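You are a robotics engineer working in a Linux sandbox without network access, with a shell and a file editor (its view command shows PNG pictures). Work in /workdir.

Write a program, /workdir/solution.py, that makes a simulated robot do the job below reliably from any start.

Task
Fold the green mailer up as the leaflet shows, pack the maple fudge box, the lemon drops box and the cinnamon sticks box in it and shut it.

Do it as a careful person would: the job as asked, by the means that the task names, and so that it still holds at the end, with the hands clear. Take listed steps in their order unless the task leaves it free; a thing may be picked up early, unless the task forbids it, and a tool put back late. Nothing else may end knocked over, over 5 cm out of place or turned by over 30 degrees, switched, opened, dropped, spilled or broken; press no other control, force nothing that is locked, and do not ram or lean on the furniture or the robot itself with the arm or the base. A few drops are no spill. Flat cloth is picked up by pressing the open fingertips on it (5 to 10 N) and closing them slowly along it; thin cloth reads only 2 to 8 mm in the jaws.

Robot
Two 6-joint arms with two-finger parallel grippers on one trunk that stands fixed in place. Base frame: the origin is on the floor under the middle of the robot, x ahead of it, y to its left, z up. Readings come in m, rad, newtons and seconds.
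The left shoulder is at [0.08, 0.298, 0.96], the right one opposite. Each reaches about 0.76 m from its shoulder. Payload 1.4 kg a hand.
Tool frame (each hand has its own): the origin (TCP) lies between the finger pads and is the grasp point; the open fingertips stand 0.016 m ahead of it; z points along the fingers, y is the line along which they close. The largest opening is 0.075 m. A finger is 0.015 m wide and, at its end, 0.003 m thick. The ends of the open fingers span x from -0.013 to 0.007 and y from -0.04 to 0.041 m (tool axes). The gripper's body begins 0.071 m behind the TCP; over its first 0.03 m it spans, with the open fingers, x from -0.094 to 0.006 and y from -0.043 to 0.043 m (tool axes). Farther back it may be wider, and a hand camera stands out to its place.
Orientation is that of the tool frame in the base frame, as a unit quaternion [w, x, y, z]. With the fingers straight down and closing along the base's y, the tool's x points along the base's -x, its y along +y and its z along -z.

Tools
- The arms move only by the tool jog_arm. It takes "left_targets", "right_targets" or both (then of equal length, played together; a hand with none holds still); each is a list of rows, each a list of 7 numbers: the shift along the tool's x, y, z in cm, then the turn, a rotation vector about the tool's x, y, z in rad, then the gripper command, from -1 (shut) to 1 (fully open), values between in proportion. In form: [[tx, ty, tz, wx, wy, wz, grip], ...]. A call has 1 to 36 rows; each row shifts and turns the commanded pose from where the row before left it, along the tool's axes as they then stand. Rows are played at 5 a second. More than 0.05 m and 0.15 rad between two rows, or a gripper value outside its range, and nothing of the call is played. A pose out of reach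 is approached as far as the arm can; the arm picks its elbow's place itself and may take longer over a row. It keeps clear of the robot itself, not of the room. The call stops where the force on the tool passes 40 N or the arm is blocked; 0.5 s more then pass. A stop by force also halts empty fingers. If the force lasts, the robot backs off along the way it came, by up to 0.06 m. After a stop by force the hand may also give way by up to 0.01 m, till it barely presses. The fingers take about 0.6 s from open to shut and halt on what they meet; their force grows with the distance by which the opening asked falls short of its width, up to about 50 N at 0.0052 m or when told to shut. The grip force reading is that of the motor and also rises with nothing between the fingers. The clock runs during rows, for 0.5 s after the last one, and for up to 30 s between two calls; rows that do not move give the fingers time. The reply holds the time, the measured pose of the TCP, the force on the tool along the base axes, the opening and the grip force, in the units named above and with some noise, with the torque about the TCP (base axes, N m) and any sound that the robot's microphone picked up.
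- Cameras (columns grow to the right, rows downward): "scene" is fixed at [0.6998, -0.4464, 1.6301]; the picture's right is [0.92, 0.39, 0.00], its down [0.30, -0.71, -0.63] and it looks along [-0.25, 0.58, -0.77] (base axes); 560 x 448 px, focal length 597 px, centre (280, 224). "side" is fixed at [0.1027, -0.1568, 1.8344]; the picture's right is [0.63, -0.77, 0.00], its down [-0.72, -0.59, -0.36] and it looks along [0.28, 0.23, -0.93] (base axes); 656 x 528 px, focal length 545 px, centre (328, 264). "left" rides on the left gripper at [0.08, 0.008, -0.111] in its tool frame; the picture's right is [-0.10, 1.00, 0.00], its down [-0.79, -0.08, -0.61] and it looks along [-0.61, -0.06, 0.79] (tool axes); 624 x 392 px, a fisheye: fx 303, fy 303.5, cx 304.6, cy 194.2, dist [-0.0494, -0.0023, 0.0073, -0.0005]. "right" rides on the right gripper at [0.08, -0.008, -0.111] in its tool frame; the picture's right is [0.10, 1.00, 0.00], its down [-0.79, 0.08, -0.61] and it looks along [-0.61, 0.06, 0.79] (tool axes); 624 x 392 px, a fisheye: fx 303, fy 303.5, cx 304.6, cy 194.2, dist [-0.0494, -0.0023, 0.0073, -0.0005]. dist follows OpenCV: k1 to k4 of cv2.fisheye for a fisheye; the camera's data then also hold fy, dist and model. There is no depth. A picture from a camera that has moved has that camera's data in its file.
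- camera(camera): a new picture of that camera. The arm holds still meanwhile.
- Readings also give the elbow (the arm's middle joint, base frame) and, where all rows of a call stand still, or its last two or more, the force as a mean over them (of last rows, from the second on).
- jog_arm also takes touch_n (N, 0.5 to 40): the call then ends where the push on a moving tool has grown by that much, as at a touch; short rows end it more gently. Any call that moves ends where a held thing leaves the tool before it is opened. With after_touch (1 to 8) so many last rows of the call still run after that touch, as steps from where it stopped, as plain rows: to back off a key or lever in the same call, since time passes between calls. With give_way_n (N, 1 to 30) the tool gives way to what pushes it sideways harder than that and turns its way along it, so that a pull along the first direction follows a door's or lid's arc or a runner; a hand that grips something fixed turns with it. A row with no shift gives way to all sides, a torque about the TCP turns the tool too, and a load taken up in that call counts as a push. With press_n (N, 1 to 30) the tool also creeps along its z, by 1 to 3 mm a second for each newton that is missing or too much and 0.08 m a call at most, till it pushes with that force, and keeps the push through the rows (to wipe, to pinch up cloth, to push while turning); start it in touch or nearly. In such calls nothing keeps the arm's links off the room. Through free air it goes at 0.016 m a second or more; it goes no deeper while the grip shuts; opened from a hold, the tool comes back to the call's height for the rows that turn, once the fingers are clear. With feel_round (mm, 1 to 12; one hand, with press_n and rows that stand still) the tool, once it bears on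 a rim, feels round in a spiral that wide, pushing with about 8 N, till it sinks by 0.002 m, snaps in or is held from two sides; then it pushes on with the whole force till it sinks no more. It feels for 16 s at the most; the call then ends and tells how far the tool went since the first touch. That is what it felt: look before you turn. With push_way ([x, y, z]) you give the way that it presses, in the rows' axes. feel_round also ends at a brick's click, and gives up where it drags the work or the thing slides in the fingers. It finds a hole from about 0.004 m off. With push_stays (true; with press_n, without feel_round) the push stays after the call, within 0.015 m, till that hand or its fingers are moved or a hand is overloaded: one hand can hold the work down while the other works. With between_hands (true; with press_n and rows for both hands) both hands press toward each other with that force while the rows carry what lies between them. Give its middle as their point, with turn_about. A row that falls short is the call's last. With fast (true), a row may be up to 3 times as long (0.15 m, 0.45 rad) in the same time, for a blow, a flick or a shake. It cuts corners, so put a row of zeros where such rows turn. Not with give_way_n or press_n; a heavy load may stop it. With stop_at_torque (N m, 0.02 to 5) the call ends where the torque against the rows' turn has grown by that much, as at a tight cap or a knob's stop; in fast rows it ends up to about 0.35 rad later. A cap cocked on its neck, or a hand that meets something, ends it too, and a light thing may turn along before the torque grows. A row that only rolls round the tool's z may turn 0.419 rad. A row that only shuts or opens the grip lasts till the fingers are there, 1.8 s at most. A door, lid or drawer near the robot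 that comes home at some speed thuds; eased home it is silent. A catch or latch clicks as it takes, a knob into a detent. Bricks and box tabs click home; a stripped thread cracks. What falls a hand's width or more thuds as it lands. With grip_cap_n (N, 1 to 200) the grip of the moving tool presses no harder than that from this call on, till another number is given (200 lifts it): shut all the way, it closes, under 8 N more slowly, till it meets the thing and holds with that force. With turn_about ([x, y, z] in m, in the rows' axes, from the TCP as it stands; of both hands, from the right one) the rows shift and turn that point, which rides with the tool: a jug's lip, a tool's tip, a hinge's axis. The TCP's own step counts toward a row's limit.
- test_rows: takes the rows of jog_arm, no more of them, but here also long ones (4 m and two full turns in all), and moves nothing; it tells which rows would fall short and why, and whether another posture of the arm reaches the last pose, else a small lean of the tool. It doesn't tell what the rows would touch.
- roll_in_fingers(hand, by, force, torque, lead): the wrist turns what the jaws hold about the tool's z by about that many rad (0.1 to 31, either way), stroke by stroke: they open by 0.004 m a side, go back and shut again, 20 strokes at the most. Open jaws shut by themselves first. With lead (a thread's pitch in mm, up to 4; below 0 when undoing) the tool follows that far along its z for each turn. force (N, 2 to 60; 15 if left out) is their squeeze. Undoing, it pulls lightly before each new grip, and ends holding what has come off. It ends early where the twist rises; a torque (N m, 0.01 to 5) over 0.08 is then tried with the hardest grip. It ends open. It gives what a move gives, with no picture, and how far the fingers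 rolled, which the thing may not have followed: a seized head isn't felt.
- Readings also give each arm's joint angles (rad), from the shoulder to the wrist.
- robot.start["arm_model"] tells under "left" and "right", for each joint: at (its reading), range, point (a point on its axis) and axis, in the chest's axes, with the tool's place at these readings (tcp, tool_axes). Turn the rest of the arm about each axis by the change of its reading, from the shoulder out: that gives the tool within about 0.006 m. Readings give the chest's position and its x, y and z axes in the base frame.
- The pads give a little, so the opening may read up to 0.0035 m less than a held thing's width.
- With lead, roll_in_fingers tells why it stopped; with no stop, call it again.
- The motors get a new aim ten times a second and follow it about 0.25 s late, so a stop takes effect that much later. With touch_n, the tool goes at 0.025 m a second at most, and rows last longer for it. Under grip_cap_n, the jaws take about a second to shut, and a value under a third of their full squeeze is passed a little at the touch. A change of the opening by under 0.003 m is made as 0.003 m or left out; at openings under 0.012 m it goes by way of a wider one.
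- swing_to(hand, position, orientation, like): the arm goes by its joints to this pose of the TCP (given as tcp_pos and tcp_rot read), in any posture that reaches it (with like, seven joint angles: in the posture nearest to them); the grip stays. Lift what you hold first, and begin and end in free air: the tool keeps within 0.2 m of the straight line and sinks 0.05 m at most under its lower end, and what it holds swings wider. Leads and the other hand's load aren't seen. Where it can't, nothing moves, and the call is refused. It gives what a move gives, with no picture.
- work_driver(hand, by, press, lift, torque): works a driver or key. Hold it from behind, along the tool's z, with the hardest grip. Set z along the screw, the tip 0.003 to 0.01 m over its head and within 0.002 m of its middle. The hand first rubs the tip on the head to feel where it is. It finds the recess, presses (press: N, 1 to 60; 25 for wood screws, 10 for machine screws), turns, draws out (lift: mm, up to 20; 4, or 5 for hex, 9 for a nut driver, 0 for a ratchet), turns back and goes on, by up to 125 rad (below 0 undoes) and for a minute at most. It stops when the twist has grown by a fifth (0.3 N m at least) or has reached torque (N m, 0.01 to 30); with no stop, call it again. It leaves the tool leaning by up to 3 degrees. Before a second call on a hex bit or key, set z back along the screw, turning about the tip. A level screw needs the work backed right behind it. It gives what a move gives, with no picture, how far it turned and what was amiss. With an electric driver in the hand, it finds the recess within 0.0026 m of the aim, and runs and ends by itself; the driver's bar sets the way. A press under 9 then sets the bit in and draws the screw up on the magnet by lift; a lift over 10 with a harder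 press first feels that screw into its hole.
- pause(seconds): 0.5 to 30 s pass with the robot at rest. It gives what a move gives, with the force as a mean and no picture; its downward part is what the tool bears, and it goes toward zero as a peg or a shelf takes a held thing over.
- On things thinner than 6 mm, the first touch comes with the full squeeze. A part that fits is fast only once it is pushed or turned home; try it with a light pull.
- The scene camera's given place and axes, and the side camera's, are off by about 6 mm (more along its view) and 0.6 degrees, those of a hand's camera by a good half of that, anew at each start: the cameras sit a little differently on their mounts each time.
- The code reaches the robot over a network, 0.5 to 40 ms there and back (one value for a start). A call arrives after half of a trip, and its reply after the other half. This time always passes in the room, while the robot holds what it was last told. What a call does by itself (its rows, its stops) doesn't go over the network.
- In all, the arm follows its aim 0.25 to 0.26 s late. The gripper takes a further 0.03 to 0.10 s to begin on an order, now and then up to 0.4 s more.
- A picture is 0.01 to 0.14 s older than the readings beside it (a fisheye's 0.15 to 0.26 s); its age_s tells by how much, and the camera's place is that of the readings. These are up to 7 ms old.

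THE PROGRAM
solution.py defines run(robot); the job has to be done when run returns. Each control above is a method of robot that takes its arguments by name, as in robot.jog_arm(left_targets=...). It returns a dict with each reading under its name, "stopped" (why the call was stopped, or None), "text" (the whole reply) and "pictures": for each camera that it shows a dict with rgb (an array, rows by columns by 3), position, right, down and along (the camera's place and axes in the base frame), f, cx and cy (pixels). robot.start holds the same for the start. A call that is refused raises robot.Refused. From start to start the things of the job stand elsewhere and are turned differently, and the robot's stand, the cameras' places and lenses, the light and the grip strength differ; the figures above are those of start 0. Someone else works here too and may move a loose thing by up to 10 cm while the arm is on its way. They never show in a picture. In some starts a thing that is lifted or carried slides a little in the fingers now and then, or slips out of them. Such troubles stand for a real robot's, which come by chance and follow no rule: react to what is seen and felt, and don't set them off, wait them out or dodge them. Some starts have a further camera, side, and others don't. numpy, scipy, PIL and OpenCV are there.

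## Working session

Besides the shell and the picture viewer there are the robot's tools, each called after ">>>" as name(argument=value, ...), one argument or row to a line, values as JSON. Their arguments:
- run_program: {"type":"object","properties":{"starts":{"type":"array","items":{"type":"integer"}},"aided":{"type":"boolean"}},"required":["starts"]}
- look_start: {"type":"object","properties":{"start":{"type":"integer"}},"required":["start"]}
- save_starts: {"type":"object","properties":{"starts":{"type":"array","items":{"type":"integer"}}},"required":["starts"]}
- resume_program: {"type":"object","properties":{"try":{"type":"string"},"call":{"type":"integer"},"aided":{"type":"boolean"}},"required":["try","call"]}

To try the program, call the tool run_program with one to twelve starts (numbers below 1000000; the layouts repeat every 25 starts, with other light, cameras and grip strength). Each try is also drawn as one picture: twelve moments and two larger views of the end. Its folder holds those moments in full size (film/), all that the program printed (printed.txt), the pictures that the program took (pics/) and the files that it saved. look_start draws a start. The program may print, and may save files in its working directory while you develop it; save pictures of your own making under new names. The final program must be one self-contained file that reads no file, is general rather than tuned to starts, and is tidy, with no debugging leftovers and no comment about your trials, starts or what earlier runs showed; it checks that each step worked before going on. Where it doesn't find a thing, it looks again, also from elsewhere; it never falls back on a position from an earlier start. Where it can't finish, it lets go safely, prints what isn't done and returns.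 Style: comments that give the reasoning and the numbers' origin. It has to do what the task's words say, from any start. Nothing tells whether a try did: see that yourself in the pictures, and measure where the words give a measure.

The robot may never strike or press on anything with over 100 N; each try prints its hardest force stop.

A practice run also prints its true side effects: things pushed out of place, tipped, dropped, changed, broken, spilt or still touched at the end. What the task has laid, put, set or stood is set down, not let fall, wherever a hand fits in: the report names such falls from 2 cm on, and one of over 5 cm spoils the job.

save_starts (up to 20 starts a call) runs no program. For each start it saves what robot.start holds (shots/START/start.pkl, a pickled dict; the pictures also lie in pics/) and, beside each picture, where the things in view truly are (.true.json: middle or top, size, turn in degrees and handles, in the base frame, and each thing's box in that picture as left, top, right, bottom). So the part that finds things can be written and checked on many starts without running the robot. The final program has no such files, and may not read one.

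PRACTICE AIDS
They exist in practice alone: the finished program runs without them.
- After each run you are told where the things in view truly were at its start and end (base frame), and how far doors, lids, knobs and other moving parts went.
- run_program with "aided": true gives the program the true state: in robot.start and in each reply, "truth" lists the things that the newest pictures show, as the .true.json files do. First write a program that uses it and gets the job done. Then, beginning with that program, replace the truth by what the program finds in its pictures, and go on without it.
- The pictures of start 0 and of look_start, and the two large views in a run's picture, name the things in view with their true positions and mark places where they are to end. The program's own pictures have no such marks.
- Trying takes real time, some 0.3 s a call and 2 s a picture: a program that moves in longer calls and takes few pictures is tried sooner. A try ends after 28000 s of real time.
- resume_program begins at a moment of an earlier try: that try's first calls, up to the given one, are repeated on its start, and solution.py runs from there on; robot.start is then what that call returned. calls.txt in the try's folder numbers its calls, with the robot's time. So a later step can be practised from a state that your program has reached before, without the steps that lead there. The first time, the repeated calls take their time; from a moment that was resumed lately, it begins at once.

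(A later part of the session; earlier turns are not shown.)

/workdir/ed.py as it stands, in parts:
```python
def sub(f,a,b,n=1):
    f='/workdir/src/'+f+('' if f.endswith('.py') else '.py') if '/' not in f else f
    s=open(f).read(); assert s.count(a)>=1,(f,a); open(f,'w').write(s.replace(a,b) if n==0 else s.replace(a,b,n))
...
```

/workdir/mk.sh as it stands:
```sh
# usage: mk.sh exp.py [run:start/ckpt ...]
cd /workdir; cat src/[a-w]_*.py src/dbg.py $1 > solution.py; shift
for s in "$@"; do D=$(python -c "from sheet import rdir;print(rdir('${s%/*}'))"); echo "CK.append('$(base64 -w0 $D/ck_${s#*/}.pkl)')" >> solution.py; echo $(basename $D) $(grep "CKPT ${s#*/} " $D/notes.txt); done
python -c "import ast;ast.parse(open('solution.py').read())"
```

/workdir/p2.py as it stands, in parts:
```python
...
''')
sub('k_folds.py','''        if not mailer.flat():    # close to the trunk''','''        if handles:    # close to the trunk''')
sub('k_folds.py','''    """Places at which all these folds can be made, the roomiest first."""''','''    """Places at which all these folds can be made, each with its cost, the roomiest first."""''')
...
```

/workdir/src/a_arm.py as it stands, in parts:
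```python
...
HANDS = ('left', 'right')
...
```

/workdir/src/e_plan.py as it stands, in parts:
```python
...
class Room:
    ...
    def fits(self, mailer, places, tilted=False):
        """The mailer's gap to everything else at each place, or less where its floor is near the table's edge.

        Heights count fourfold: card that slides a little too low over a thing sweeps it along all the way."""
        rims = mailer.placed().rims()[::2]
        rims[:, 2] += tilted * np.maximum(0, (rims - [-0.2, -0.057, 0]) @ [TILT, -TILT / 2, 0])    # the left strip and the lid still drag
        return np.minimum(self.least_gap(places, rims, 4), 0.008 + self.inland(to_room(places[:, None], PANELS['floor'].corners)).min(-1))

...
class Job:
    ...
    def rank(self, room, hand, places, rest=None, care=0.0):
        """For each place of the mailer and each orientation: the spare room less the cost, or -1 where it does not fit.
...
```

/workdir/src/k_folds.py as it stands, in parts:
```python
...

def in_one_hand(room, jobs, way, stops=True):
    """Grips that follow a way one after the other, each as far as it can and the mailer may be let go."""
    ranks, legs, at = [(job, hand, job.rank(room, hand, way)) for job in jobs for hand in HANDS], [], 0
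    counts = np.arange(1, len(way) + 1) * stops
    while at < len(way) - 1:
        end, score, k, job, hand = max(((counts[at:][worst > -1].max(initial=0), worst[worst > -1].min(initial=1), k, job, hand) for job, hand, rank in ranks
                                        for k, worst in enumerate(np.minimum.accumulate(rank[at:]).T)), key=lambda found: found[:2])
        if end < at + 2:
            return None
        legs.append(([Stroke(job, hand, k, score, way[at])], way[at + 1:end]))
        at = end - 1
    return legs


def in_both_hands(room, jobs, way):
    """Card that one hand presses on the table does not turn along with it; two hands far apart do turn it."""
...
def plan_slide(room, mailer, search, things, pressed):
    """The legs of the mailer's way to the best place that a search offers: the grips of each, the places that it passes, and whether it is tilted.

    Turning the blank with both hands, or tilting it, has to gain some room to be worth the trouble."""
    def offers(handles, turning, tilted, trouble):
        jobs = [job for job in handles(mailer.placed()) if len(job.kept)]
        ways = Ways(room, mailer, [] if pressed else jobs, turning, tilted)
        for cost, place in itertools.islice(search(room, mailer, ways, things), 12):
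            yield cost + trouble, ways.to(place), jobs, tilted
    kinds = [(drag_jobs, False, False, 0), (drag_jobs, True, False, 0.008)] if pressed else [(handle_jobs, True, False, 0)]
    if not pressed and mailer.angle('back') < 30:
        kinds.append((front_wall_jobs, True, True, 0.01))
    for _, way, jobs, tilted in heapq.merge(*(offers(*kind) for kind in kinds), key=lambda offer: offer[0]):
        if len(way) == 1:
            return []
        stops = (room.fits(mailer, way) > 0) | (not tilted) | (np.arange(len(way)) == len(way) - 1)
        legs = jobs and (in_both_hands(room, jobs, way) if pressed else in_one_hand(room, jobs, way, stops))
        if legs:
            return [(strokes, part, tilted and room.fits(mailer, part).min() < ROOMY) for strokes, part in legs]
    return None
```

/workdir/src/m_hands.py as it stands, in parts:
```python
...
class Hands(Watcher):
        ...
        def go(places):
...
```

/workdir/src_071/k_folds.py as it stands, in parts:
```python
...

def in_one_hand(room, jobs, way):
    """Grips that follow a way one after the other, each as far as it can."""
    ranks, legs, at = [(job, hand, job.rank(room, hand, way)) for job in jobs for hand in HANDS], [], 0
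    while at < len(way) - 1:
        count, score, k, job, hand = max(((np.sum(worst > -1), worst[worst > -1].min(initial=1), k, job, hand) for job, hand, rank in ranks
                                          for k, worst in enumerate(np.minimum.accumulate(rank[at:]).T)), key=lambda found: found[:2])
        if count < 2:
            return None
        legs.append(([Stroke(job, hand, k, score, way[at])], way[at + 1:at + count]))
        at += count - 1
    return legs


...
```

```bash
cd /workdir && cat src/g_act.py src/l_watch.py
```

```text
# ------------------------------------------------------------------ acting
class Worker(Body):
    """Moves the arms through the room and plays planned strokes."""

    def __init__(self, robot):
        super().__init__(robot)
        self.room, self.eyes = Room(self.keep_in_touch), Tracker(self.arms)
        self.cameras = list(robot.start['pictures'])
        self.holder = None    # the stroke by which a hand holds the mailer

    @property
    def mailer(self):
        return self.eyes.mailer

    def bulk(self, hand):
        return arm_bulk(hand, self.arms[hand].joints(), self.arms[hand].width)

    def free_hands(self):
        return [other(self.holder.hand)] if self.holder else HANDS

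    def travel(self, hand, q, opening=None):
        arm = self.arms[hand]
        opening = arm.opening if opening is None else opening
        for _ in range(3):    # where a row falls short, the way is planned anew from there
            if arm.lost:
                self.recover(hand)
            way = route(self.room, hand, inverse(hand, *arm.wanted), q, max(opening, arm.width), self.mailer, self.bulk(other(hand)), arm.carried)
            arm.trim = np.zeros(6)
            went = self.play({hand: [(*forward(hand, x)[:2], opening, NO_FORCE) for x in way]})
            if self.stopped:
                raise Failed(f'the {hand} arm was stopped on its way')
            if np.linalg.norm(arm.pose()[0] - arm.wanted[0]) < 0.04 if went else np.abs(arm.joints() - q).max() < 0.08:
                return
            arm.lost |= went
        raise Failed(f'the {hand} arm has not arrived')

    def park(self, hand):
        if np.abs(self.arms[hand].q_read - PARK[hand]).max() > 0.2:
            self.travel(hand, PARK[hand])

    def begin(self, stroke):
        """Brings the hand to the first step of a stroke; the other arm makes way if it has to."""
        hand, first = stroke.hand, stroke.steps[0]
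        if not self.holder and apart(stroke.bulk(), self.bulk(other(hand))) < 0.06:
            self.park(other(hand))
        self.travel(hand, stroke.joints(first), 0.0 if first.shut else first.opening)

    def path(self, stroke, steps, pace, least=1, evenly=False):
        arm, path, axes = self.arms[stroke.hand], [], turn(stroke.place[2] * Z)
        for step in steps:
            p, R = stroke.pose(step)
            force = axes @ step.force
            wrench = np.r_[force, np.cross(to_room(stroke.place, step.point) - p, force) + axes @ step.torque]
            path += arm.line(p + stroke.shift, R, 0.0 if step.shut else step.opening, wrench, pace, least, path[-1] if path else None, evenly)
        return path

    def follow(self, stroke, steps, pace=0.008, least=1, **options):
        return self.play({stroke.hand: self.path(stroke, steps, pace, least)}, **options)

    def allowed(self, stroke, steps):
        """Whether the robot would play these steps in full. A push is asked for as a pose that may lie too near the trunk."""
        arm = copy.copy(self.arms[stroke.hand])
        rows = [row for waypoint in self.path(stroke, steps, 1) for row in arm.rows(*waypoint)]
        return stroke.hand + ' hand would fall short' not in self.robot.test_rows(**{stroke.hand + '_targets': rows[:36]})

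    def miss(self, stroke, step):
        """How far the stroke's tool point is from where a step has it, in the base frame."""
        tip = stroke.tip * [1, step.opening / 2, 1]
        (p0, R0), (p1, R1) = self.arms[stroke.hand].pose(), stroke.pose(step)
        return p1 + R1 @ tip - p0 - R0 @ tip

    def settle(self, stroke, step, within=0.002):
        """Brings the tool point home in free air, against the joints' friction. Tells whether it has got there."""
        for _ in range(5):
            self.follow(stroke, [step, step])    # the wrist takes a moment longer to come to rest
            if np.linalg.norm(self.miss(stroke, step) + stroke.shift) < within:
                return True
            self.arms[stroke.hand].correct(0.6)
        return False

    def track(self, stroke, steps, pace=0.006, rows=2, most=1.0, **options):
        """Follows steps in short calls, making up after each for what the load held the arm back."""
        path = self.path(stroke, steps, pace, 1, True)
        for k in range(0, len(path), rows):
            # card that gives way between the jaws counts as a lost load, which is no reason to give up
            if not self.play({stroke.hand: path[k:k + rows]}, **options) and 'held thing' not in str(self.stopped):
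                return False
            self.arms[stroke.hand].correct(0.6, most)
        return True

    def advance(self, stroke, arc, most=1.0, lag=1.0, **options):
        """Follows a stroke's own steps under load. A hand that is stopped, or held back too far, backs out the way it came."""
        for step in arc:
            went = self.track(stroke, [step], 0.008, most=most, **options)
            self.note('arc', stroke, step)
            if not went or np.linalg.norm(self.miss(stroke, step) + stroke.shift) > lag:
                passed = stroke.steps[:stroke.steps.index(step)]
                nearest = np.argmin([np.linalg.norm(self.miss(stroke, s)) for s in passed])
                self.arms[stroke.hand].trim = np.zeros(6)
                self.follow(stroke, [s.but(force=0 * Z, torque=0 * Z) for s in passed[max(nearest, 1)::-1]], least=2)
                raise Failed('the hand was held up')

    def views(self, cameras):
        if set(cameras) & set(HANDS):
            self.wait(0.5)    # a hand camera's picture is up to 0.26 s old
        self.eyes.follow_arms()
        return [View(name, self.picture(name), self.arms, self.eyes.state) for name in cameras if name in self.cameras]

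    def view_from(self, hands, target, distances, aim=0.3, slant=0.0):
        """Brings a hand's camera to look at a point, so many rad beyond its own fingertips. Gives that hand, if any has room."""
        options = np.tile(spread(-Z, 50, 12, 12), (len(distances), 1, 1))
        sight = turn([0, aim, 0]) @ unit(-LENS * [1, 0, 1])
        tips = LENS * [1, 0, 1] + np.repeat(distances, len(options) // len(distances))[:, None] * sight
        step, strokes = Step(target, FULL_OPEN, self.mailer), []
        for hand in hands:
            effort = 0.0005 * np.abs(inverse(hand, *step.pose(options, tips)) - self.arms[hand].q_read).sum(1)
            job = Job([step], options, tips, effort + slant * (1 + (options @ sight)[:, 2]))
            strokes += best_strokes(self.room, [job], hand, np.zeros(3), self.bulk(other(hand)) if self.holder else None)
        for stroke in sorted(strokes, key=lambda s: -s.score):
            try:
                self.begin(stroke)
                return stroke.hand
            except Failed as trouble:
                print(f'While taking the camera round: {trouble}.')
        return None

    def note(self, *a):    #D
        pass    #D


# ------------------------------------------------------------------ looking
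FIXED = ('scene', 'side')
# High postures from which the hands' cameras sweep the table: azimuth and wrist pitch of the left arm.
LOOK_ROUND = [((0.5, 1.3), (-0.4, 1.3)), ((1.1, 1.1), (0.05, 0.9))]


class Watcher(Worker):
    """Keeps track of where things are."""

    def __init__(self, robot):
        super().__init__(robot)
        self.boxes, self.missed = [Box(name) for name in BOXES], False

    def look_round(self, postures):
        views = []
        for hand, s in zip(HANDS, (1, -1)):
            self.park(other(hand))
            for azimuth, pitch in postures:
                self.travel(hand, np.r_[s * azimuth, PARK[hand][1:3], pitch, 0, 0])
                views += self.views([hand])
            self.park(hand)
        return self.views(FIXED) + views

    def adopt(self, views, reach, yaws):
        """Searches each view for the mailer, and fits them one by one, the clearest first. Gives those that fit."""
        finds = [find_mailer([view], self.mailer, reach, yaws) for view in views]
        order, fitting = np.argsort([-score for score, _ in finds]), []
        for k, value, size in zip((0, 1, 5), finds[order[0]][1], (0.02, 0.02, 0.1)):
            self.eyes.reset(k, value, size)
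        for k in order:
            fit = self.eyes.fit([views[k]])
            if fit.matches and fit.found.sum() > 40:
                self.eyes.accept(fit.state, fit.spread)
                fitting.append(views[k])
        for view in views:
            view.place(self.eyes.state)
        return fitting

    def survey(self):
        """Finds the blank, the leaflet, the boxes on their board and the table's edge."""
        views = []
        self.eyes.reset(0, 0.4, 0.4)    # the middle of what the arms can reach
        for postures in LOOK_ROUND:
            views += self.look_round(postures)
            if len(self.adopt(views, 0.45, np.arange(-180, 180, 8) * DEG)) < 2:
                continue
            mailer = self.mailer
            seen, leaflet = find_leaflet(views, mailer)
            _, near = max((find_box(views, box, mailer.place, 0.55, [ON_BOARD]) for box in self.boxes[1:]), key=lambda found: found[0])
            _, board = find_board(views, near)
            finds = [find_box(views, box, board, 0.16, [ON_BOARD]) for box in self.boxes]
            print('survey', round(seen, 2), [round(f[0], 2) for f in finds])    #D
            if min(seen, *(score for score, _ in finds)) > 0.6:
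                break
        else:
            raise Failed('the mailer, its leaflet or a box is not to be seen')
        half = np.array([*BOARD[:2], 0]) / 2 + [0.003, 0.003, 0]
        self.room.blocks.update(leaflet=leaflet_block(leaflet), board=(np.r_[board[:2], TABLE], axes_of(board), -half - 0.1 * Z, half + BOARD[2] * Z))
        for box, (_, place) in zip(self.boxes, finds):
            self.put(box, place)
        # the board lies square to the table, and the leaflet faces the front edge
        self.room.set_edges(find_table_edges(views, mailer, board[2] + np.pi * round((leaflet[2] - board[2]) / np.pi)))
        self.room.cleared = mailer.place

    def stack_top(self, box):
        return TABLE + CARD + BOX_HEIGHT * sum(b.packed for b in self.boxes if b is not box)

    def put(self, box, place):
        """Notes where a box is, which also tells what it lies on."""
        middle, (origin, axes, low, high) = np.r_[place[:2], TABLE + 0.001], self.room.blocks['board']
        box.packed = box_gap(middle, -TRAY * [0.6, 0.6, 0], TRAY * [0.6, 0.6, 1], self.mailer.origin, self.mailer.axes) < 0
        box.place, box.bottom = place, self.stack_top(box) if box.packed else ON_BOARD if box_gap(middle, low, high, origin, axes) < 0 else TABLE
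        self.room.blocks[box.name] = box.block()
        if box.packed:
            del self.room.blocks[box.name]

    def calibrate(self):
        """Close views of the flat blank tell each camera's seat on its hand, and how far the joints are from their readings."""
        for hand in HANDS:
            seated = False
            for x, y, spare in ((0, 60, False), (0, 130, True), (0, 0, True), (-110, -60, False), (110, -60, False)):
                if not (seated and spare) and self.view_from([hand], self.mailer.at(x, y, 0), [0.2, 0.23], *(() if x else (-0.1, 0.015))):
                    views = self.views([hand])
                    seated = seated or self.eyes.fit_fingers(views[0])
                    if not self.check(views):
                        self.inspect(hand, {})
            print('fingers', hand, seated)    #D
            self.park(hand)

    def check(self, views):
        """Corrects the arms and the mailer by pictures, if they show it about where it should be."""
        self.eyes.loosen(0.0007, 0.2)
        return self.believe(self.eyes.fit(views))

    def believe(self, fit):
        if fit.matches:
            self.eyes.accept(fit.state, fit.spread)
        return fit.matches

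    def aim(self, stroke):
        """Has a look from where the hand is, and aims its stroke anew."""
        views = self.views([stroke.hand])
        seen = self.check(views)
        if not seen:
            views += self.views(FIXED)
            seen = self.check(views) or self.believe(self.find_again(views, {}))
        self.missed = not seen and not self.missed    # missed twice, with better views in between: it is this view that is poor
        if self.missed or np.abs((self.mailer.place - stroke.place) / [0.015, 0.015, 0.08]).max() > 1:
            raise Moved('the mailer is not where it was')
        stroke.place = self.mailer.place

    def take(self, stroke):
        self.begin(stroke)
        self.aim(stroke)

    def judge(self, views, result):
        """The best fit among the shapes between the last known one and that which a stroke should have left."""
        before, fits = {name: self.mailer.angle(name) for name in result}, []
        shut = result.get('lid', 0) > 88    # from above, the lid's last degrees hardly show; but a shut lid lies on its stop
        if shut:
            before['lid'] = min(before['lid'], 35)
        span = max([abs(result[name] - before[name]) for name in result], default=0)
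        for share in np.linspace(1, 0, 1 + int(np.ceil(span / 22))):
            guess = self.eyes.fork()
            for name in result:
                exact = name.startswith('top') or name == 'lid' and shut and share == 1
                size = 0.5 if exact else np.clip(abs(result[name] - before[name]) / 2, 4, 10)
                guess.expect({name: before[name] + share * (result[name] - before[name])}, size)
            guess.rest(self.holder)
            fits.append(guess.fit(views))
            fits[-1].score += (5 + 20 * shut) * (share == 1)    # most strokes do what they should
            if not shut and fits[0].matches and all(map(fits[0].sure_of, list(result)[:1])):
                break
        return max(fits, key=lambda fit: fit.score)

    def inspect(self, hand, result):
        """Sees how the mailer stands after a stroke: first from where the hand is, then from better places."""
        self.eyes.stir(result)
        known, main, best = self.eyes, list(result)[:1], None
        for k, aim in enumerate((None, 0.2, 0.45, 0.05)):
            if best:
                self.eyes = known.fork()    # the arm goes round the likeliest shape
                self.eyes.state[MAILER] = best.state[MAILER] if best.matches else self.mailer.bent(result).state
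                target = np.mean([self.mailer.on(name, *1000 * PANELS[name].middle) for name in (*main, *main, 'floor')], 0)
                try:
                    hand = self.view_from(self.free_hands(), target, [0.25, 0.3], aim, 0.01) or hand
                finally:
                    self.eyes = known
            if not (best and best.matches):
                fixed = self.views(FIXED)
            views = fixed + self.views([hand])
            best = self.judge(views, result)
            if not best.matches:
                best = max(best, self.find_again(views, result), key=lambda fit: fit.score)
            self.judged(k, best, main)    #D
            if best.matches and (k > 1 or all(map(best.sure_of, main))):
                return self.eyes.accept(best.state, best.spread)
        raise Failed('the mailer is not to be recognised')

    def find_again(self, views, result):
        """Searches as far round the mailer's last place as someone may have moved it."""
        known, fits = self.eyes, []
        for shape in (known.mailer, known.mailer.bent(result))[:1 + bool(result)]:
            for view in views:
                view.place(known.state)
            self.eyes = known.fork()
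            self.eyes.moved_to(find_mailer(views, shape, 0.15, shape.yaw + np.arange(-48, 49, 6) * DEG)[1])
            fits.append(self.judge(views, result))
            self.eyes = known
        return max(fits, key=lambda fit: fit.score)

    def locate(self, box):
        """Looks for a box where it should be, then as far round as it may have been moved, then all over the table."""
        for reach in (0.03, 0.15, 0.5):
            if reach > 0.2:
                views = self.look_round(LOOK_ROUND[0])
            else:
                hand = self.view_from(HANDS, np.r_[box.place[:2], box.bottom], [0.25 + reach / 2, 0.3 + reach / 2], 0.2, 0.02)
                views = self.views([hand, *FIXED])
            score, place = find_box(views, box, box.place, reach, [box.bottom] if reach < 0.1 else [TABLE, ON_BOARD, self.stack_top(box)], self.room)
            print('   locate', box.name, reach, round(score, 2))    #D
            if score > 0.5:
                break
        else:
            raise Failed(f'the {box.name} box is not to be seen')
        self.put(box, place)

    def aim_at(self, box, stroke):
        """Has a look from above a box, and aims the stroke anew."""
        views = self.views([stroke.hand])
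        score, place = find_box(views, box, box.place, 0.11, [box.bottom], self.room)
        score, place = fit_box(views[0], box, place if score > 0.55 else box.place)
        place[2] += np.pi * round((stroke.place[2] - place[2]) / np.pi)
        self.aimed(box, score, place)    #D
        if score < 0.15 or np.linalg.norm((place - stroke.place) / [0.028, 0.028, 0.3]) > 1:
            raise Moved('it is not where it was')
        box.place = stroke.place = place
```

```bash
cd /workdir && python - <<'E'
from ed import *
sub('k_folds.py','''def in_one_hand(room, jobs, way, stops=True):
    """Grips that follow a way one after the other, each as far as it can and the mailer may be let go."""
    ranks, legs, at = [(job, hand, job.rank(room, hand, way)) for job in jobs for hand in HANDS], [], 0
    counts = np.arange(1, len(way) + 1) * stops
    while at < len(way) - 1:
        end, score, k, job, hand = max(((counts[at:][worst > -1].max(initial=0), worst''','''def in_one_hand(room, jobs, way):
    """Grips that follow a way one after the other, each as far as it can."""
    ranks, legs, at = [(job, hand, job.rank(room, hand, way)) for job in jobs for hand in HANDS], [], 0
    while at < len(way) - 1:
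        end, score, k, job, hand = max(((at + (worst > -1).sum(), worst''')
sub('k_folds.py','''        stops = (room.fits(mailer, way) > 0) | (not tilted) | (np.arange(len(way)) == len(way) - 1)
        legs = jobs and (in_both_hands(room, jobs, way) if pressed else in_one_hand(room, jobs, way, stops))
''','''        legs = jobs and (in_both_hands if pressed else in_one_hand)(room, jobs, way)
''')
E
python lint.py; (OMP_NUM_THREADS=1 python t6.py 0 2 4 6 8 10 12 14 16 18 20 22 24 > o1.txt 2>&1 &) ; OMP_NUM_THREADS=1 timeout 570 python t6.py 1 3 5 7 9 11 13 15 17 19 21 23 > o2.txt 2>&1; cat o1.txt o2.txt
```

```text
unknown self attrs {'__dict__', 'chance'}
unused globals ['Panel', 'VERBOSE', 'cmp', 'run', 'snap', 'sync']
unused methods ['__getattr__', 'ang', 'frame']
unused attrs []
0 (0.33,0.27,-36) | F (0.35,0.23,-36)L,g18 l12l2l12 6s | A (0.35,0.25,-92)L,g20 l12l9r10l9l10l-0l-3l11l10l7 21s | B (0.33,0.21,-76)L,g49 r2r4r3 6s | C (0.33,0.21,-56)L,g53l5*l2l4 19s | D (0.30,0.19,-88)L,g12 r11l6r6l10 24s
2 (0.24,0.21,-25) | F (0.32,0.17,7)R+L,g9 l12l2l12 3s | A (0.28,0.23,-97)L,L,TTg11n5 l12l4r10l9l-2 (0.32,0.15,-97)L,g15n3 l-0l-3l10l10 (0.32,0.25,-73)L,g19 l7 34s | B (0.34,0.23,-89)L,g36 r-6r4r3 6s | C (0.34,0.11,-9)L,g29r4r6l5 24s | D (0.34,0.09,-73)L,g15 l11l9r6l9 18s
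4 (0.42,-0.14,-80) | F (0.38,0.02,-64)R+L,g16 l12l2r12 9s | A (0.36,-0.04,-104)L,g48 l10l9r10l7l11l-0l-4l11l8l3 20s | B (0.38,-0.04,-96)L,g63 r2r4r7 10s | C r4r6r6 27s | D (0.36,-0.04,-112)L,g38 r11l6r6r9 17s
6 (0.35,0.23,-42) | F  l10l2l12 5s | A (0.35,0.19,-90)L,g17 l12l9r10l1l6l-0l-3l10l10l7 22s | B (0.31,0.21,-74)L,g40 r2r3r3 6s | C (0.31,0.21,-54)L,g47r4*l2*l-1 20s | D (0.31,0.21,-86)L,g34 r11l6r6l10 24s
8 (0.40,0.19,-44) | F (0.32,0.19,-68)R+L,g8 l10l2l12 8s | A (0.34,0.21,-92)L,g32 l12l9r10l0l4l-0l-3l7l8l7 24s | B (0.32,0.23,-76)L,g50 r2r4r3 7s | C (0.32,0.23,-56)L,g62r4*l3*l-1 18s | D (0.32,0.21,-88)L,g36 r11l6r6l10 23s
10 (0.30,0.21,-48) | F (0.34,0.20,-48)L,g9 l10l2l12 6s | A (0.34,0.20,-96)L,g17 l12l9r10l9l11l-0l-3l11l10l7 26s | B (0.34,0.20,-80)L,g95 r2r4r7 9s | C (0.34,0.12,-20)L,g54r4l3*l2 23s | D (0.36,0.12,-68)L,g59 l11l9r-1l9 25s
1 (0.33,0.19,-35) | F (0.33,0.17,-59)R+L,g7 l10l2l12 6s | A (0.35,0.19,-91)L,g14 l12l9r10l9l11l-0l-3l12l10l5 21s | B (0.35,0.19,-83)L,g90 r2r4r7 7s | C (0.35,0.11,-23)L,g55r4l3*l2 21s | D (0.35,0.09,-71)L,g37 l11l9r6l9 22s
3 (0.32,0.23,-44) | F (0.32,0.19,-68)R+L,g-0 l9l2l12 6s | A (0.34,0.21,-92)L,g14 l12l9r10l9l9l-0l-3l12l10l6 19s | B (0.32,0.19,-76)L,g62 r2r3r7 7s | C (0.28,0.19,-56)L,g26r-1l4l3 24s | D (0.32,0.19,-88)L,g39 r11l6r6l10 26s
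5 (0.31,0.15,-65) | F  l0l2l12 4s | A (0.33,0.13,-89)L,g1 l12l7r10l9l8l-0l-3l12l10l7 18s | B (0.33,0.13,-81)L,g64 r2r4r7 8s | C (0.33,0.13,-61)L,g86r4r4l4 20s | D (0.35,0.11,-69)L,g100 l11l9r6l9 26s
7 (0.39,0.27,-49) | F (0.35,0.26,-49)L,g16 l10l2l12 6s | A (0.35,0.26,-89)L,g36 l12l9r-1l-0l6l-0l-3l9l9l7 23s | B (0.35,0.22,-81)L,g20n1 r2r4 (0.35,0.20,-65)L,g21 r3 16s | C (0.35,0.24,-45)L,g29l5*l0l2 15s | D (0.33,0.24,-85)L,g17 r11l6r6l10 23s
9 (0.32,0.04,-82) | F (0.34,0.18,-58)R+L,g13 l10l2l12 9s | A (0.30,0.06,-114)L,g23 l12l9r10l9l8l-0l-3l10l10l7 22s | B (0.36,0.08,-90)L,g19 r2r4r7 10s | C r4r6r6 57s | D (0.32,0.10,-98)L,g95 r11l6r6l10 36s
11 (0.43,-0.18,-81) | F (0.37,-0.10,-113)R+L,g-0 r12r2r12 7s | A (0.35,-0.06,-105)L,g40 l10l9r10l7l11l-0l-4l11l8l7 22s | B (0.37,-0.06,-97)L,g56 r2r4r7 10s | C r4r6r6 28s | D (0.35,-0.08,-105)L,g40 r11l6r6r9 16s
```

```bash
cd /workdir && sh mk.sh x_run.py && cat x_run.py && sed -n '/^def whole/,$p' src/dbg.py
```

```text
def verr(w,st):
    t=tm(w.robot); m=Mailer(st[MAILER]); fr=LOG[-1]['fresh']; ab=lambda n:n.replace('front ear ','fe').replace('back ear ','be').replace(' ','')
    return str(((m.place-t.place)*[1e3,1e3,1/DEG]).round())+' '+' '.join(f"{ab(n)}:{t.angle(n):.0f}>{m.angle(n):.0f}" for n in CREASES if abs(t.angle(n)-m.angle(n))>4 and tname(n) in fr and n[:3]!='top')
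def judged(w,k,f,main):
    if w.robot.truth: say(f"   {w.robot.n} see{k} {f.found.sum()}/{len(f.found)}{'' if f.matches else ' NO'}{'' if all(map(f.sure_of,main)) else ' ??'}",[f'{n} {f.state[INDEX[n]]/DEG:.0f}' for n in main],verr(w,f.state),'|',angs(w.robot))
    else: say(f"   {w.robot.n} see{k} {f.found.sum()}/{len(f.found)}{'' if f.matches else ' NO'}{'' if all(map(f.sure_of,main)) else ' ??'}",[f'{n} {f.state[INDEX[n]]/DEG:.0f}' for n in main])
def aimed(w,box,score,p):
    if not w.robot.truth: return
    b=true_box(w.robot.truth,box.name); say('     aim',round(score,2),((p-b.place)[:2]*1000).round(1),round(((p[2]-b.place[2])/DEG+90)%180-90,1))
Watcher.judged,Watcher.aimed=judged,aimed
_check,_inspect,_locate=Watcher.check,Watcher.inspect,Watcher.locate
def check(w,views):
    h=views[0].name; rel=lambda:loc(w,w.arms[h].pose()[0]); b=rel(); ok=_check(w,views); say('   look',w.robot.n,h,len(views),'' if ok else 'NO MATCH',(rel()-b).round(0),verr(w,w.eyes.state) if w.robot.truth else ''); return ok
def inspect(w,hand,result):
    w.info=dict(before=w.eyes.state.copy(),result=result); _inspect(w,hand,result); w.info=None
def locate(w,box):
    w.info=dict(box=box.name); _locate(w,box); w.info=None
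    if w.robot.truth: b=true_box(w.robot.truth,box.name); say('    ',w.robot.n,box.name,box.packed,'true',loc(w,np.r_[b.place[:2],b.bottom]),round((b.place[2]-w.mailer.yaw)/DEG),'tilt',w.robot.truth[box.name+' box']['tilt'],'err',((box.place-b.place)[:2]*1000).round())
Watcher.check,Watcher.inspect,Watcher.locate=check,inspect,locate
def main(w): whole(w)
def whole(w,until=None):
    T=[('survey',w.survey),('calib',w.calibrate)]
    for s,folds in (('F',FRONT),('A',WALLS),('B',RIGHT_SIDE),('C',None),('D',LID)):
        if folds:
            T+=[(s,lambda f=folds:w.make_room_for(f))]+[(f'{s}{k}',lambda f=f,l=folds[k+1:]:w.make(f,l)) for k,f in enumerate(folds)]+[(s+'r',w.release)]
        else: T+=[(s,w.prepare_packing)]+[(f'C{k}',lambda k=k:w.pack(w.boxes[k],k)) for k in range(3)]
    T+=[('end',lambda:[[w.park(h) for h in HANDS],w.wait(3),w.inspect('left',{'lid':w.mailer.angle('lid')}),w.make(LID[-1],[]),print('The END')])]
    at=restore(w)['at'] if CK and w.robot.start['clock']>0 else 'survey'
    for name,f in T[[n for n,_ in T].index(at):]:
        ckpt(w,name,at=name)
        if name==until: break
        f()
def saveS(S):
    return dict(hand=S.hand,R=S.R,tip=S.tip,shift=S.shift,place=S.place,score=S.score,steps=[{**vars(s),'mailer':s.mailer.state,'against':None} for s in S.steps])
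def loadS(d):
    S=Stroke.__new__(Stroke); S.press=18; S.__dict__.update(d); S.steps=[Step(**{**s,'mailer':Mailer(s['mailer'])}) for s in d['steps']]; return S
VERBOSE=False
def need(ok):
    if not ok: raise Failed('need')
def shim(w):
    if w.room.edges: w.room.set_edges(w.room.edges)
    if 'board' in w.room.blocks:
        for b in w.boxes:
            if b.place is not None and not b.packed: w.put(b,b.place)
```

>>> run_program(
  starts=[77,88,94,93,79,84,86,89,81,85,87,91],
  aided=true,
)

```text
start 77: the program ran to its end; ended at 1901 s after 1355 calls; force stops 1, the hardest at 40 N; side effects: none; picture: runs/073_start77/film.png
truly, at the start (base frame, m): green mailer middle [0.242, 0.212, 0.751], turned -25.0 degrees; maple fudge box middle [0.44, -0.098, 0.774], turned -45.0 degrees; green mailer inside top [0.244, 0.216, 0.753], turned -25.0 degrees; lemon drops box middle [0.502, -0.035, 0.774], turned -45.0 degrees; cinnamon sticks box middle [0.564, 0.027, 0.774], turned -45.0 degrees; green mailer back wall middle [0.282, 0.296, 0.751], turned to -0.0 degrees (shut 90.0, open 0.0); green mailer right back ear middle [0.385, 0.245, 0.751], turned to 0.0 degrees (shut 90.0, open 0.0); green mailer right outer wall middle [0.359, 0.157, 0.751], turned to -0.0 degrees (shut 90.0, open 0.0); green mailer lid middle [0.32, 0.378, 0.751], turned to -0.0 degrees (shut 90.0, open 0.0); green mailer right lid wing middle [0.418, 0.331, 0.751], turned to 0.0 degrees (shut 90.0, open 0.0); green mailer right wall top middle [0.394, 0.141, 0.751], turned to 0.0 degrees (shut 90.0, open 0.0); green mailer front wall middle [0.203, 0.129, 0.751], turned to 0.0 degrees (shut 90.0, open 0.0); green mailer right front ear middle [0.308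, 0.081, 0.751], turned to -0.0 degrees (shut 90.0, open 0.0); green mailer left back ear middle [0.177, 0.344, 0.751], turned to 0.0 degrees (shut 90.0, open 0.0); green mailer right inner wall middle [0.429, 0.125, 0.751], turned to 0.0 degrees (shut 90.0, open 0.0); green mailer left outer wall middle [0.126, 0.267, 0.751], turned to -0.0 degrees (shut 90.0, open 0.0)
truly, at the end (base frame, m): green mailer left wall top middle [0.34, 0.207, 0.823], turned to 82.6 degrees (shut 90.0, open 0.0); mailer leaflet middle [0.553, 0.485, 0.883], turned -44.0 degrees; green mailer left outer wall middle [0.34, 0.21, 0.787], turned to 89.7 degrees (shut 90.0, open 0.0); green mailer left inner wall middle [0.339, 0.203, 0.788], turned to 96.8 degrees (shut 90.0, open 0.0); green mailer left lid wing middle [0.341, 0.196, 0.794], turned to 95.5 degrees (shut 90.0, open 0.0)
truly, parts that move: green mailer back wall turns from 90 (shut) to 0 (open) degrees: -0 at the start, -0.7 to 105.2 on the way, 90.9 at the end; green mailer right back ear turns from 90 (shut) to 0 (open) degrees: 0 at the start, -63.7 to 164.2 on the way, 89.5 at the end; green mailer right outer wall turns from 90 (shut) to 0 (open) degrees: -0 at the start, -7 to 90.4 on the way, 89.7 at the end; green mailer lid turns from 90 (shut) to 0 (open) degrees: -0 at the start, -63.7 to 91.5 on the way, 91.5 at the end; green mailer right lid wing turns from 90 (shut) to 0 (open) degrees: 0 at the start, -23.4 to 162.8 on the way, 95 at the end; green mailer right wall top turns from 90 (shut) to 0 (open) degrees: 0 at the start, -5.8 to 97.9 on the way, 80.8 at the end; green mailer front wall turns from 90 (shut) to 0 (open) degrees: 0 at the start, 0 to 161 on the way, 89.4 at the end; green mailer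 right front ear turns from 90 (shut) to 0 (open) degrees: -0 at the start, -72.6 to 153.7 on the way, 89.5 at the end
While looking: the mailer is not to be recognised.
While moving the mailer: the mailer is not where it was.
While folding the back: the mailer is not where it was.
While folding the back: the mailer is not where it was.
The END
calls 1355 wall 1955 cpu 187

start 88: the program ran to its end; ended at 1700 s after 1242 calls; force stops 0; side effects: none; picture: runs/073_start88/film.png
truly, at the start (base frame, m): green mailer middle [0.28, 0.19, 0.751], turned -17.0 degrees; maple fudge box middle [0.475, -0.133, 0.774], turned -45.0 degrees; green mailer inside top [0.281, 0.194, 0.753], turned -17.0 degrees; lemon drops box middle [0.537, -0.071, 0.774], turned -45.0 degrees; cinnamon sticks box middle [0.6, -0.009, 0.774], turned -45.0 degrees; green mailer front wall middle [0.253, 0.103, 0.751], turned to 0.0 degrees (shut 90.0, open 0.0); green mailer right outer wall middle [0.403, 0.153, 0.751], turned to -0.0 degrees (shut 90.0, open 0.0); green mailer right front ear middle [0.364, 0.07, 0.751], turned to -0.0 degrees (shut 90.0, open 0.0); green mailer back wall middle [0.307, 0.279, 0.751], turned to -0.0 degrees (shut 90.0, open 0.0); green mailer right back ear middle [0.417, 0.244, 0.751], turned to 0.0 degrees (shut 90.0, open 0.0); green mailer right wall top middle [0.441, 0.142, 0.751], turned to 0.0 degrees (shut 90.0, open 0.0); green mailer left front ear middle [0.143, 0.137, 0.751], turned to -0.0 degrees (shut 90.0, open 0.0); green mailer left outer wall middle [0.157, 0.228, 0.751], turned to -0.0 degrees (shut 90.0, open 0.0); green mailer left back ear middle [0.196, 0.311, 0.751], turned to 0.0 degrees (shut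 90.0, open 0.0); green mailer right inner wall middle [0.477, 0.13, 0.751], turned to 0.0 degrees (shut 90.0, open 0.0); green mailer left wall top middle [0.119, 0.239, 0.751], turned to 0.0 degrees (shut 90.0, open 0.0)
truly, at the end (base frame, m): green mailer middle [0.367, 0.086, 0.751], turned -66.0 degrees; green mailer left wall top middle [0.33, 0.169, 0.823], turned to 81.0 degrees (shut 90.0, open 0.0)
truly, parts that move: green mailer front wall turns from 90 (shut) to 0 (open) degrees: 0 at the start, 0 to 156.2 on the way, 89.4 at the end; green mailer right outer wall turns from 90 (shut) to 0 (open) degrees: -0 at the start, -2.7 to 90.4 on the way, 89.7 at the end; green mailer right front ear turns from 90 (shut) to 0 (open) degrees: -0 at the start, -57.3 to 160.7 on the way, 89.5 at the end; green mailer back wall turns from 90 (shut) to 0 (open) degrees: -0 at the start, -0.1 to 97.6 on the way, 91 at the end; green mailer right back ear turns from 90 (shut) to 0 (open) degrees: 0 at the start, -77 to 154.2 on the way, 89.5 at the end; green mailer right wall top turns from 90 (shut) to 0 (open) degrees: 0 at the start, -5.7 to 98.1 on the way, 81.8 at the end; green mailer left front ear turns from 90 (shut) to 0 (open) degrees: -0 at the start, -57.3 to 146.2 on the way, 89.5 at the end; green mailer left outer wall turns from 90 (shut) to 0 (open) degrees: -0 at the start, -2 to 90.4 on the way, 89.7 at the end
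While folding the front: the edge has slipped out of the pinch.
While folding the front: the edge has slipped out of the pinch.
While folding the back: the edge has slipped out of the pinch.
The END
calls 1242 wall 1770 cpu 145

start 94: the program ran to its end; ended at 1712 s after 1230 calls; force stops 0; side effects: none; picture: runs/073_start94/film.png
truly, at the start (base frame, m): green mailer middle [0.283, 0.173, 0.751], turned -41.0 degrees; maple fudge box middle [0.475, -0.133, 0.774], turned -45.0 degrees; green mailer inside top [0.285, 0.176, 0.753], turned -41.0 degrees; lemon drops box middle [0.537, -0.071, 0.774], turned -45.0 degrees; cinnamon sticks box middle [0.6, -0.009, 0.774], turned -45.0 degrees; green mailer back wall middle [0.344, 0.242, 0.751], turned to -0.0 degrees (shut 90.0, open 0.0); green mailer left back ear middle [0.256, 0.317, 0.751], turned to 0.0 degrees (shut 90.0, open 0.0); green mailer lid middle [0.403, 0.31, 0.751], turned to -0.0 degrees (shut 90.0, open 0.0); green mailer right back ear middle [0.429, 0.165, 0.751], turned to 0.0 degrees (shut 90.0, open 0.0); green mailer left outer wall middle [0.186, 0.258, 0.751], turned to -0.0 degrees (shut 90.0, open 0.0); green mailer left lid wing middle [0.322, 0.381, 0.751], turned to 0.0 degrees (shut 90.0, open 0.0); green mailer right outer wall middle [0.379, 0.087, 0.751], turned to -0.0 degrees (shut 90.0, open 0.0); green mailer right lid wing middle [0.484, 0.238, 0.751], turned to 0.0 degrees (shut 90.0, open 0.0); green mailer front wall middle [0.222, 0.104, 0.751], turned to 0.0 degrees (shut 90.0, open 0.0); green mailer left wall top middle [0.157, 0.284, 0.751], turned to 0.0 degrees (shut 90.0, open 0.0); green mailer right wall top middle [0.408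, 0.062, 0.751], turned to 0.0 degrees (shut 90.0, open 0.0)
truly, at the end (base frame, m): green mailer left wall top middle [0.31, 0.247, 0.823], turned to 80.4 degrees (shut 90.0, open 0.0); green mailer left outer wall middle [0.31, 0.25, 0.787], turned to 89.7 degrees (shut 90.0, open 0.0); green mailer left inner wall middle [0.31, 0.243, 0.789], turned to 99.0 degrees (shut 90.0, open 0.0); green mailer left lid wing middle [0.313, 0.235, 0.794], turned to 97.7 degrees (shut 90.0, open 0.0); green mailer lid middle [0.314, 0.157, 0.82], turned to 91.5 degrees (shut 90.0, open 0.0)
truly, parts that move: green mailer back wall turns from 90 (shut) to 0 (open) degrees: -0 at the start, -0.2 to 100.6 on the way, 91.1 at the end; green mailer left back ear turns from 90 (shut) to 0 (open) degrees: 0 at the start, -75.1 to 147.4 on the way, 89.5 at the end; green mailer lid turns from 90 (shut) to 0 (open) degrees: -0 at the start, -68.2 to 91.5 on the way, 91.5 at the end; green mailer right back ear turns from 90 (shut) to 0 (open) degrees: 0 at the start, -75.1 to 160.6 on the way, 89.5 at the end; green mailer left outer wall turns from 90 (shut) to 0 (open) degrees: -0 at the start, -3.7 to 90.4 on the way, 89.7 at the end; green mailer left lid wing turns from 90 (shut) to 0 (open) degrees: 0 at the start, 0 to 165.5 on the way, 97.7 at the end; green mailer right outer wall turns from 90 (shut) to 0 (open) degrees: -0 at the start, -3.2 to 90.4 on the way, 89.7 at the end; green mailer right lid wing turns from 90 (shut) to 0 (open) degrees: 0 at the start, -24.4 to 162.9 on the way, 97.1 at the end
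The END
calls 1230 wall 1860 cpu 154

start 93: the program ran to its end; ended at 1622 s after 1167 calls; force stops 0; side effects: none; picture: runs/073_start93/film.png
truly, at the start (base frame, m): green mailer middle [0.288, 0.154, 0.751], turned -52.0 degrees; maple fudge box middle [0.511, -0.168, 0.774], turned -45.0 degrees; green mailer inside top [0.291, 0.157, 0.753], turned -52.0 degrees; lemon drops box middle [0.573, -0.106, 0.774], turned -45.0 degrees; cinnamon sticks box middle [0.635, -0.044, 0.774], turned -45.0 degrees; green mailer back wall middle [0.36, 0.211, 0.751], turned to -0.0 degrees (shut 90.0, open 0.0); green mailer right back ear middle [0.43, 0.12, 0.751], turned to 0.0 degrees (shut 90.0, open 0.0); green mailer lid middle [0.431, 0.268, 0.751], turned to -0.0 degrees (shut 90.0, open 0.0); green mailer left back ear middle [0.287, 0.301, 0.751], turned to 0.0 degrees (shut 90.0, open 0.0); green mailer right outer wall middle [0.368, 0.053, 0.751], turned to -0.0 degrees (shut 90.0, open 0.0); green mailer right lid wing middle [0.498, 0.183, 0.751], turned to 0.0 degrees (shut 90.0, open 0.0); green mailer left outer wall middle [0.207, 0.255, 0.751], turned to -0.0 degrees (shut 90.0, open 0.0); green mailer front wall middle [0.216, 0.097, 0.751], turned to 0.0 degrees (shut 90.0, open 0.0); green mailer left lid wing middle [0.363, 0.352, 0.751], turned to 0.0 degrees (shut 90.0, open 0.0); green mailer right wall top middle [0.392, 0.023, 0.751], turned to 0.0 degrees (shut 90.0, open 0.0); green mailer left wall top middle [0.183, 0.285, 0.751], turned to 0.0 degrees (shut 90.0, open 0.0)
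truly, at the end (base frame, m): green mailer left wall top middle [0.317, 0.233, 0.823], turned to 80.6 degrees (shut 90.0, open 0.0); green mailer left outer wall middle [0.317, 0.236, 0.787], turned to 89.7 degrees (shut 90.0, open 0.0); green mailer left inner wall middle [0.317, 0.229, 0.789], turned to 98.8 degrees (shut 90.0, open 0.0); green mailer left lid wing middle [0.319, 0.223, 0.794], turned to 92.6 degrees (shut 90.0, open 0.0)
truly, parts that move: green mailer back wall turns from 90 (shut) to 0 (open) degrees: -0 at the start, -1.1 to 91.1 on the way, 90.9 at the end; green mailer right back ear turns from 90 (shut) to 0 (open) degrees: 0 at the start, -64.9 to 162.8 on the way, 89.5 at the end; green mailer lid turns from 90 (shut) to 0 (open) degrees: -0 at the start, -65.7 to 91.5 on the way, 91.5 at the end; green mailer left back ear turns from 90 (shut) to 0 (open) degrees: 0 at the start, -64.9 to 144.6 on the way, 89.5 at the end; green mailer right outer wall turns from 90 (shut) to 0 (open) degrees: -0 at the start, -3.1 to 90.4 on the way, 89.7 at the end; green mailer right lid wing turns from 90 (shut) to 0 (open) degrees: 0 at the start, -23.4 to 163 on the way, 95.9 at the end; green mailer left outer wall turns from 90 (shut) to 0 (open) degrees: -0 at the start, -3.1 to 90.4 on the way, 89.7 at the end; green mailer front wall turns from 90 (shut) to 0 (open) degrees: 0 at the start, 0 to 160.7 on the way, 89.4 at the end
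The END
calls 1167 wall 1691 cpu 142

start 79: the program ran to its end; ended at 1821 s after 1370 calls; force stops 5, the hardest at 42 N; side effects: none; picture: runs/073_start79/film.png
truly, at the start (base frame, m): green mailer middle [0.417, -0.141, 0.751], turned -80.0 degrees; maple fudge box middle [0.342, -0.53, 0.774], turned -90.0 degrees; green mailer inside top [0.421, -0.141, 0.753], turned -80.0 degrees; lemon drops box middle [0.43, -0.53, 0.774], turned -90.0 degrees; cinnamon sticks box middle [0.518, -0.53, 0.774], turned -90.0 degrees; green mailer left front ear middle [0.308, -0.043, 0.751], turned to -0.0 degrees (shut 90.0, open 0.0); green mailer front wall middle [0.327, -0.157, 0.751], turned to 0.0 degrees (shut 90.0, open 0.0); green mailer left outer wall middle [0.395, -0.014, 0.751], turned to -0.0 degrees (shut 90.0, open 0.0); green mailer left wall top middle [0.388, 0.024, 0.751], turned to 0.0 degrees (shut 90.0, open 0.0); green mailer left inner wall middle [0.382, 0.062, 0.751], turned to 0.0 degrees (shut 90.0, open 0.0); green mailer left back ear middle [0.487, -0.012, 0.751], turned to 0.0 degrees (shut 90.0, open 0.0); green mailer right front ear middle [0.347, -0.27, 0.751], turned to -0.0 degrees (shut 90.0, open 0.0); green mailer right inner wall middle [0.452, -0.344, 0.751], turned to 0.0 degrees (shut 90.0, open 0.0); presents board middle [0.43, -0.53, 0.758], turned -90.0 degrees; green mailer back wall middle [0.508, -0.126, 0.751], turned to -0.0 degrees (shut 90.0, open 0.0); green mailer right wall top middle [0.446, -0.307, 0.751], turned to 0.0 degrees (shut 90.0, open 0.0)
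truly, at the end (base frame, m): green mailer middle [0.382, -0.031, 0.751], turned -112.0 degrees; presents board middle [0.43, -0.53, 0.758], turned -90.0 degrees; blue gym shorts middle [0.47, 0.498, 0.785], its own corners (two of the hem, then the upper outer ends) [[0.501, 0.541, 0.755], [0.403, 0.521, 0.755], [0.404, 0.559, 0.774], [0.48, 0.608, 0.756]], the middle of its top edge [0.384, 0.496, 0.807], 21% lying open; shallow washing basket middle [0.46, 0.49, 0.772], turned 0.0 degrees; green mailer right inner wall middle [0.325, -0.173, 0.811], turned to 12.3 degrees (shut 90.0, open 0.0)
truly, parts that move: green mailer left front ear turns from 90 (shut) to 0 (open) degrees: -0 at the start, -61.9 to 143.7 on the way, 89.5 at the end; green mailer front wall turns from 90 (shut) to 0 (open) degrees: 0 at the start, -0.1 to 157.7 on the way, 89.2 at the end; green mailer left outer wall turns from 90 (shut) to 0 (open) degrees: -0 at the start, -2.5 to 90.4 on the way, 89.7 at the end; green mailer left wall top turns from 90 (shut) to 0 (open) degrees: 0 at the start, -5.8 to 90 on the way, 79.1 at the end; green mailer left inner wall turns from 90 (shut) to 0 (open) degrees: 0 at the start, 0 to 110.3 on the way, 100.2 at the end; green mailer left back ear turns from 90 (shut) to 0 (open) degrees: 0 at the start, -78 to 149.7 on the way, 89.5 at the end; green mailer right front ear turns from 90 (shut) to 0 (open) degrees: -0 at the start, -61.9 to 158.6 on the way, 91.2 at the end; green mailer right inner wall turns from 90 (shut) to 0 (open) degrees: 0 at the start, -20.2 to 103.8 on the way, 12.3 at the end
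While folding the front: the edge has slipped out of the pinch.
While folding the front: the edge has slipped out of the pinch.
While folding the front: the edge has slipped out of the pinch.
While folding the front: the edge has slipped out of the pinch.
While folding the outer R: the inner wall has not gone home.
While folding the outer R: the inner wall has not gone home.
The END
calls 1370 wall 1891 cpu 149

start 84: the program ran to its end; ended at 1650 s after 1153 calls; force stops 0; side effects: none; picture: runs/073_start84/film.png
truly, at the start (base frame, m): green mailer middle [0.317, 0.04, 0.751], turned -82.0 degrees; maple fudge box middle [0.242, -0.38, 0.774], turned -90.0 degrees; green mailer inside top [0.321, 0.04, 0.753], turned -82.0 degrees; lemon drops box middle [0.33, -0.38, 0.774], turned -90.0 degrees; cinnamon sticks box middle [0.418, -0.38, 0.774], turned -90.0 degrees; green mailer front wall middle [0.226, 0.027, 0.751], turned to 0.0 degrees (shut 90.0, open 0.0); green mailer right front ear middle [0.244, -0.087, 0.751], turned to -0.0 degrees (shut 90.0, open 0.0); green mailer right outer wall middle [0.335, -0.088, 0.751], turned to -0.0 degrees (shut 90.0, open 0.0); green mailer right wall top middle [0.341, -0.126, 0.751], turned to 0.0 degrees (shut 90.0, open 0.0); green mailer back wall middle [0.409, 0.053, 0.751], turned to -0.0 degrees (shut 90.0, open 0.0); green mailer right back ear middle [0.423, -0.061, 0.751], turned to 0.0 degrees (shut 90.0, open 0.0); green mailer left front ear middle [0.211, 0.141, 0.751], turned to -0.0 degrees (shut 90.0, open 0.0); green mailer right inner wall middle [0.346, -0.164, 0.751], turned to 0.0 degrees (shut 90.0, open 0.0); green mailer left outer wall middle [0.299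, 0.168, 0.751], turned to -0.0 degrees (shut 90.0, open 0.0); green mailer left back ear middle [0.391, 0.167, 0.751], turned to 0.0 degrees (shut 90.0, open 0.0); green mailer left wall top middle [0.294, 0.206, 0.751], turned to 0.0 degrees (shut 90.0, open 0.0)
truly, at the end (base frame, m): blue gym shorts middle [0.37, 0.648, 0.785], its own corners (two of the hem, then the upper outer ends) [[0.401, 0.691, 0.755], [0.303, 0.671, 0.755], [0.304, 0.709, 0.774], [0.38, 0.758, 0.756]], the middle of its top edge [0.284, 0.646, 0.807], 21% lying open; presents board middle [0.33, -0.38, 0.758], turned -90.0 degrees; shallow washing basket middle [0.36, 0.64, 0.772], turned 0.0 degrees; green mailer left wall top middle [0.339, 0.156, 0.823], turned to 82.1 degrees (shut 90.0, open 0.0)
truly, parts that move: green mailer front wall turns from 90 (shut) to 0 (open) degrees: 0 at the start, 0 to 159.7 on the way, 89.4 at the end; green mailer right front ear turns from 90 (shut) to 0 (open) degrees: -0 at the start, -67.1 to 153.3 on the way, 89.5 at the end; green mailer right outer wall turns from 90 (shut) to 0 (open) degrees: -0 at the start, -1.5 to 90.4 on the way, 89.7 at the end; green mailer right wall top turns from 90 (shut) to 0 (open) degrees: 0 at the start, -3.7 to 98.3 on the way, 81.3 at the end; green mailer back wall turns from 90 (shut) to 0 (open) degrees: -0 at the start, -0.3 to 91.9 on the way, 90.9 at the end; green mailer right back ear turns from 90 (shut) to 0 (open) degrees: 0 at the start, -77 to 157.7 on the way, 89.5 at the end; green mailer left front ear turns from 90 (shut) to 0 (open) degrees: -0 at the start, -67.1 to 145 on the way, 89.5 at the end; green mailer right inner wall turns from 90 (shut) to 0 (open) degrees: 0 at the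 start, 0 to 105.2 on the way, 98.1 at the end
While folding the back: the edge has slipped out of the pinch.
The END
calls 1153 wall 1827 cpu 202

start 86: the program ran to its end; ended at 1563 s after 1117 calls; force stops 0; side effects: none; picture: runs/073_start86/film.png
truly, at the start (base frame, m): green mailer middle [0.431, -0.176, 0.751], turned -81.0 degrees; maple fudge box middle [0.342, -0.53, 0.774], turned -90.0 degrees; green mailer inside top [0.435, -0.175, 0.753], turned -81.0 degrees; lemon drops box middle [0.43, -0.53, 0.774], turned -90.0 degrees; cinnamon sticks box middle [0.518, -0.53, 0.774], turned -90.0 degrees; green mailer left front ear middle [0.323, -0.077, 0.751], turned to -0.0 degrees (shut 90.0, open 0.0); green mailer right front ear middle [0.36, -0.304, 0.751], turned to -0.0 degrees (shut 90.0, open 0.0); green mailer left wall top middle [0.404, -0.01, 0.751], turned to 0.0 degrees (shut 90.0, open 0.0); green mailer left inner wall middle [0.397, 0.028, 0.751], turned to 0.0 degrees (shut 90.0, open 0.0); green mailer left outer wall middle [0.41, -0.048, 0.751], turned to -0.0 degrees (shut 90.0, open 0.0); green mailer right inner wall middle [0.464, -0.379, 0.751], turned to 0.0 degrees (shut 90.0, open 0.0); green mailer right wall top middle [0.458, -0.341, 0.751], turned to 0.0 degrees (shut 90.0, open 0.0); presents board middle [0.43, -0.53, 0.758], turned -90.0 degrees; green mailer right outer wall middle [0.452, -0.303, 0.751], turned to -0.0 degrees (shut 90.0, open 0.0); green mailer front wall middle [0.34, -0.19, 0.751], turned to 0.0 degrees (shut 90.0, open 0.0); green mailer left back ear middle [0.502, -0.047, 0.751], turned to 0.0 degrees (shut 90.0, open 0.0)
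truly, at the end (base frame, m): presents board middle [0.43, -0.53, 0.758], turned -90.0 degrees; blue gym shorts middle [0.47, 0.498, 0.785], its own corners (two of the hem, then the upper outer ends) [[0.501, 0.541, 0.755], [0.403, 0.521, 0.755], [0.404, 0.559, 0.774], [0.48, 0.608, 0.756]], the middle of its top edge [0.384, 0.496, 0.807], 21% lying open; shallow washing basket middle [0.46, 0.49, 0.772], turned 0.0 degrees
truly, parts that move: green mailer left front ear turns from 90 (shut) to 0 (open) degrees: -0 at the start, -44.3 to 142.4 on the way, 89.5 at the end; green mailer right front ear turns from 90 (shut) to 0 (open) degrees: -0 at the start, -44.3 to 158.2 on the way, 89.5 at the end; green mailer left wall top turns from 90 (shut) to 0 (open) degrees: 0 at the start, -5.9 to 97.8 on the way, 79.9 at the end; green mailer left inner wall turns from 90 (shut) to 0 (open) degrees: 0 at the start, 0 to 110.8 on the way, 99.5 at the end; green mailer left outer wall turns from 90 (shut) to 0 (open) degrees: -0 at the start, -2.7 to 90.4 on the way, 89.7 at the end; green mailer right inner wall turns from 90 (shut) to 0 (open) degrees: 0 at the start, -0.1 to 107.1 on the way, 99 at the end; green mailer right wall top turns from 90 (shut) to 0 (open) degrees: 0 at the start, -5.4 to 98.2 on the way, 80.4 at the end; green mailer right outer wall turns from 90 (shut) to 0 (open) degrees: -0 at the start, -2 to 90.4 on the way, 89.7 at the end
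The END
calls 1117 wall 1593 cpu 133

start 89: the program ran to its end; ended at 1698 s after 1203 calls; force stops 1, the hardest at 40 N; side effects: none; picture: runs/073_start89/film.png
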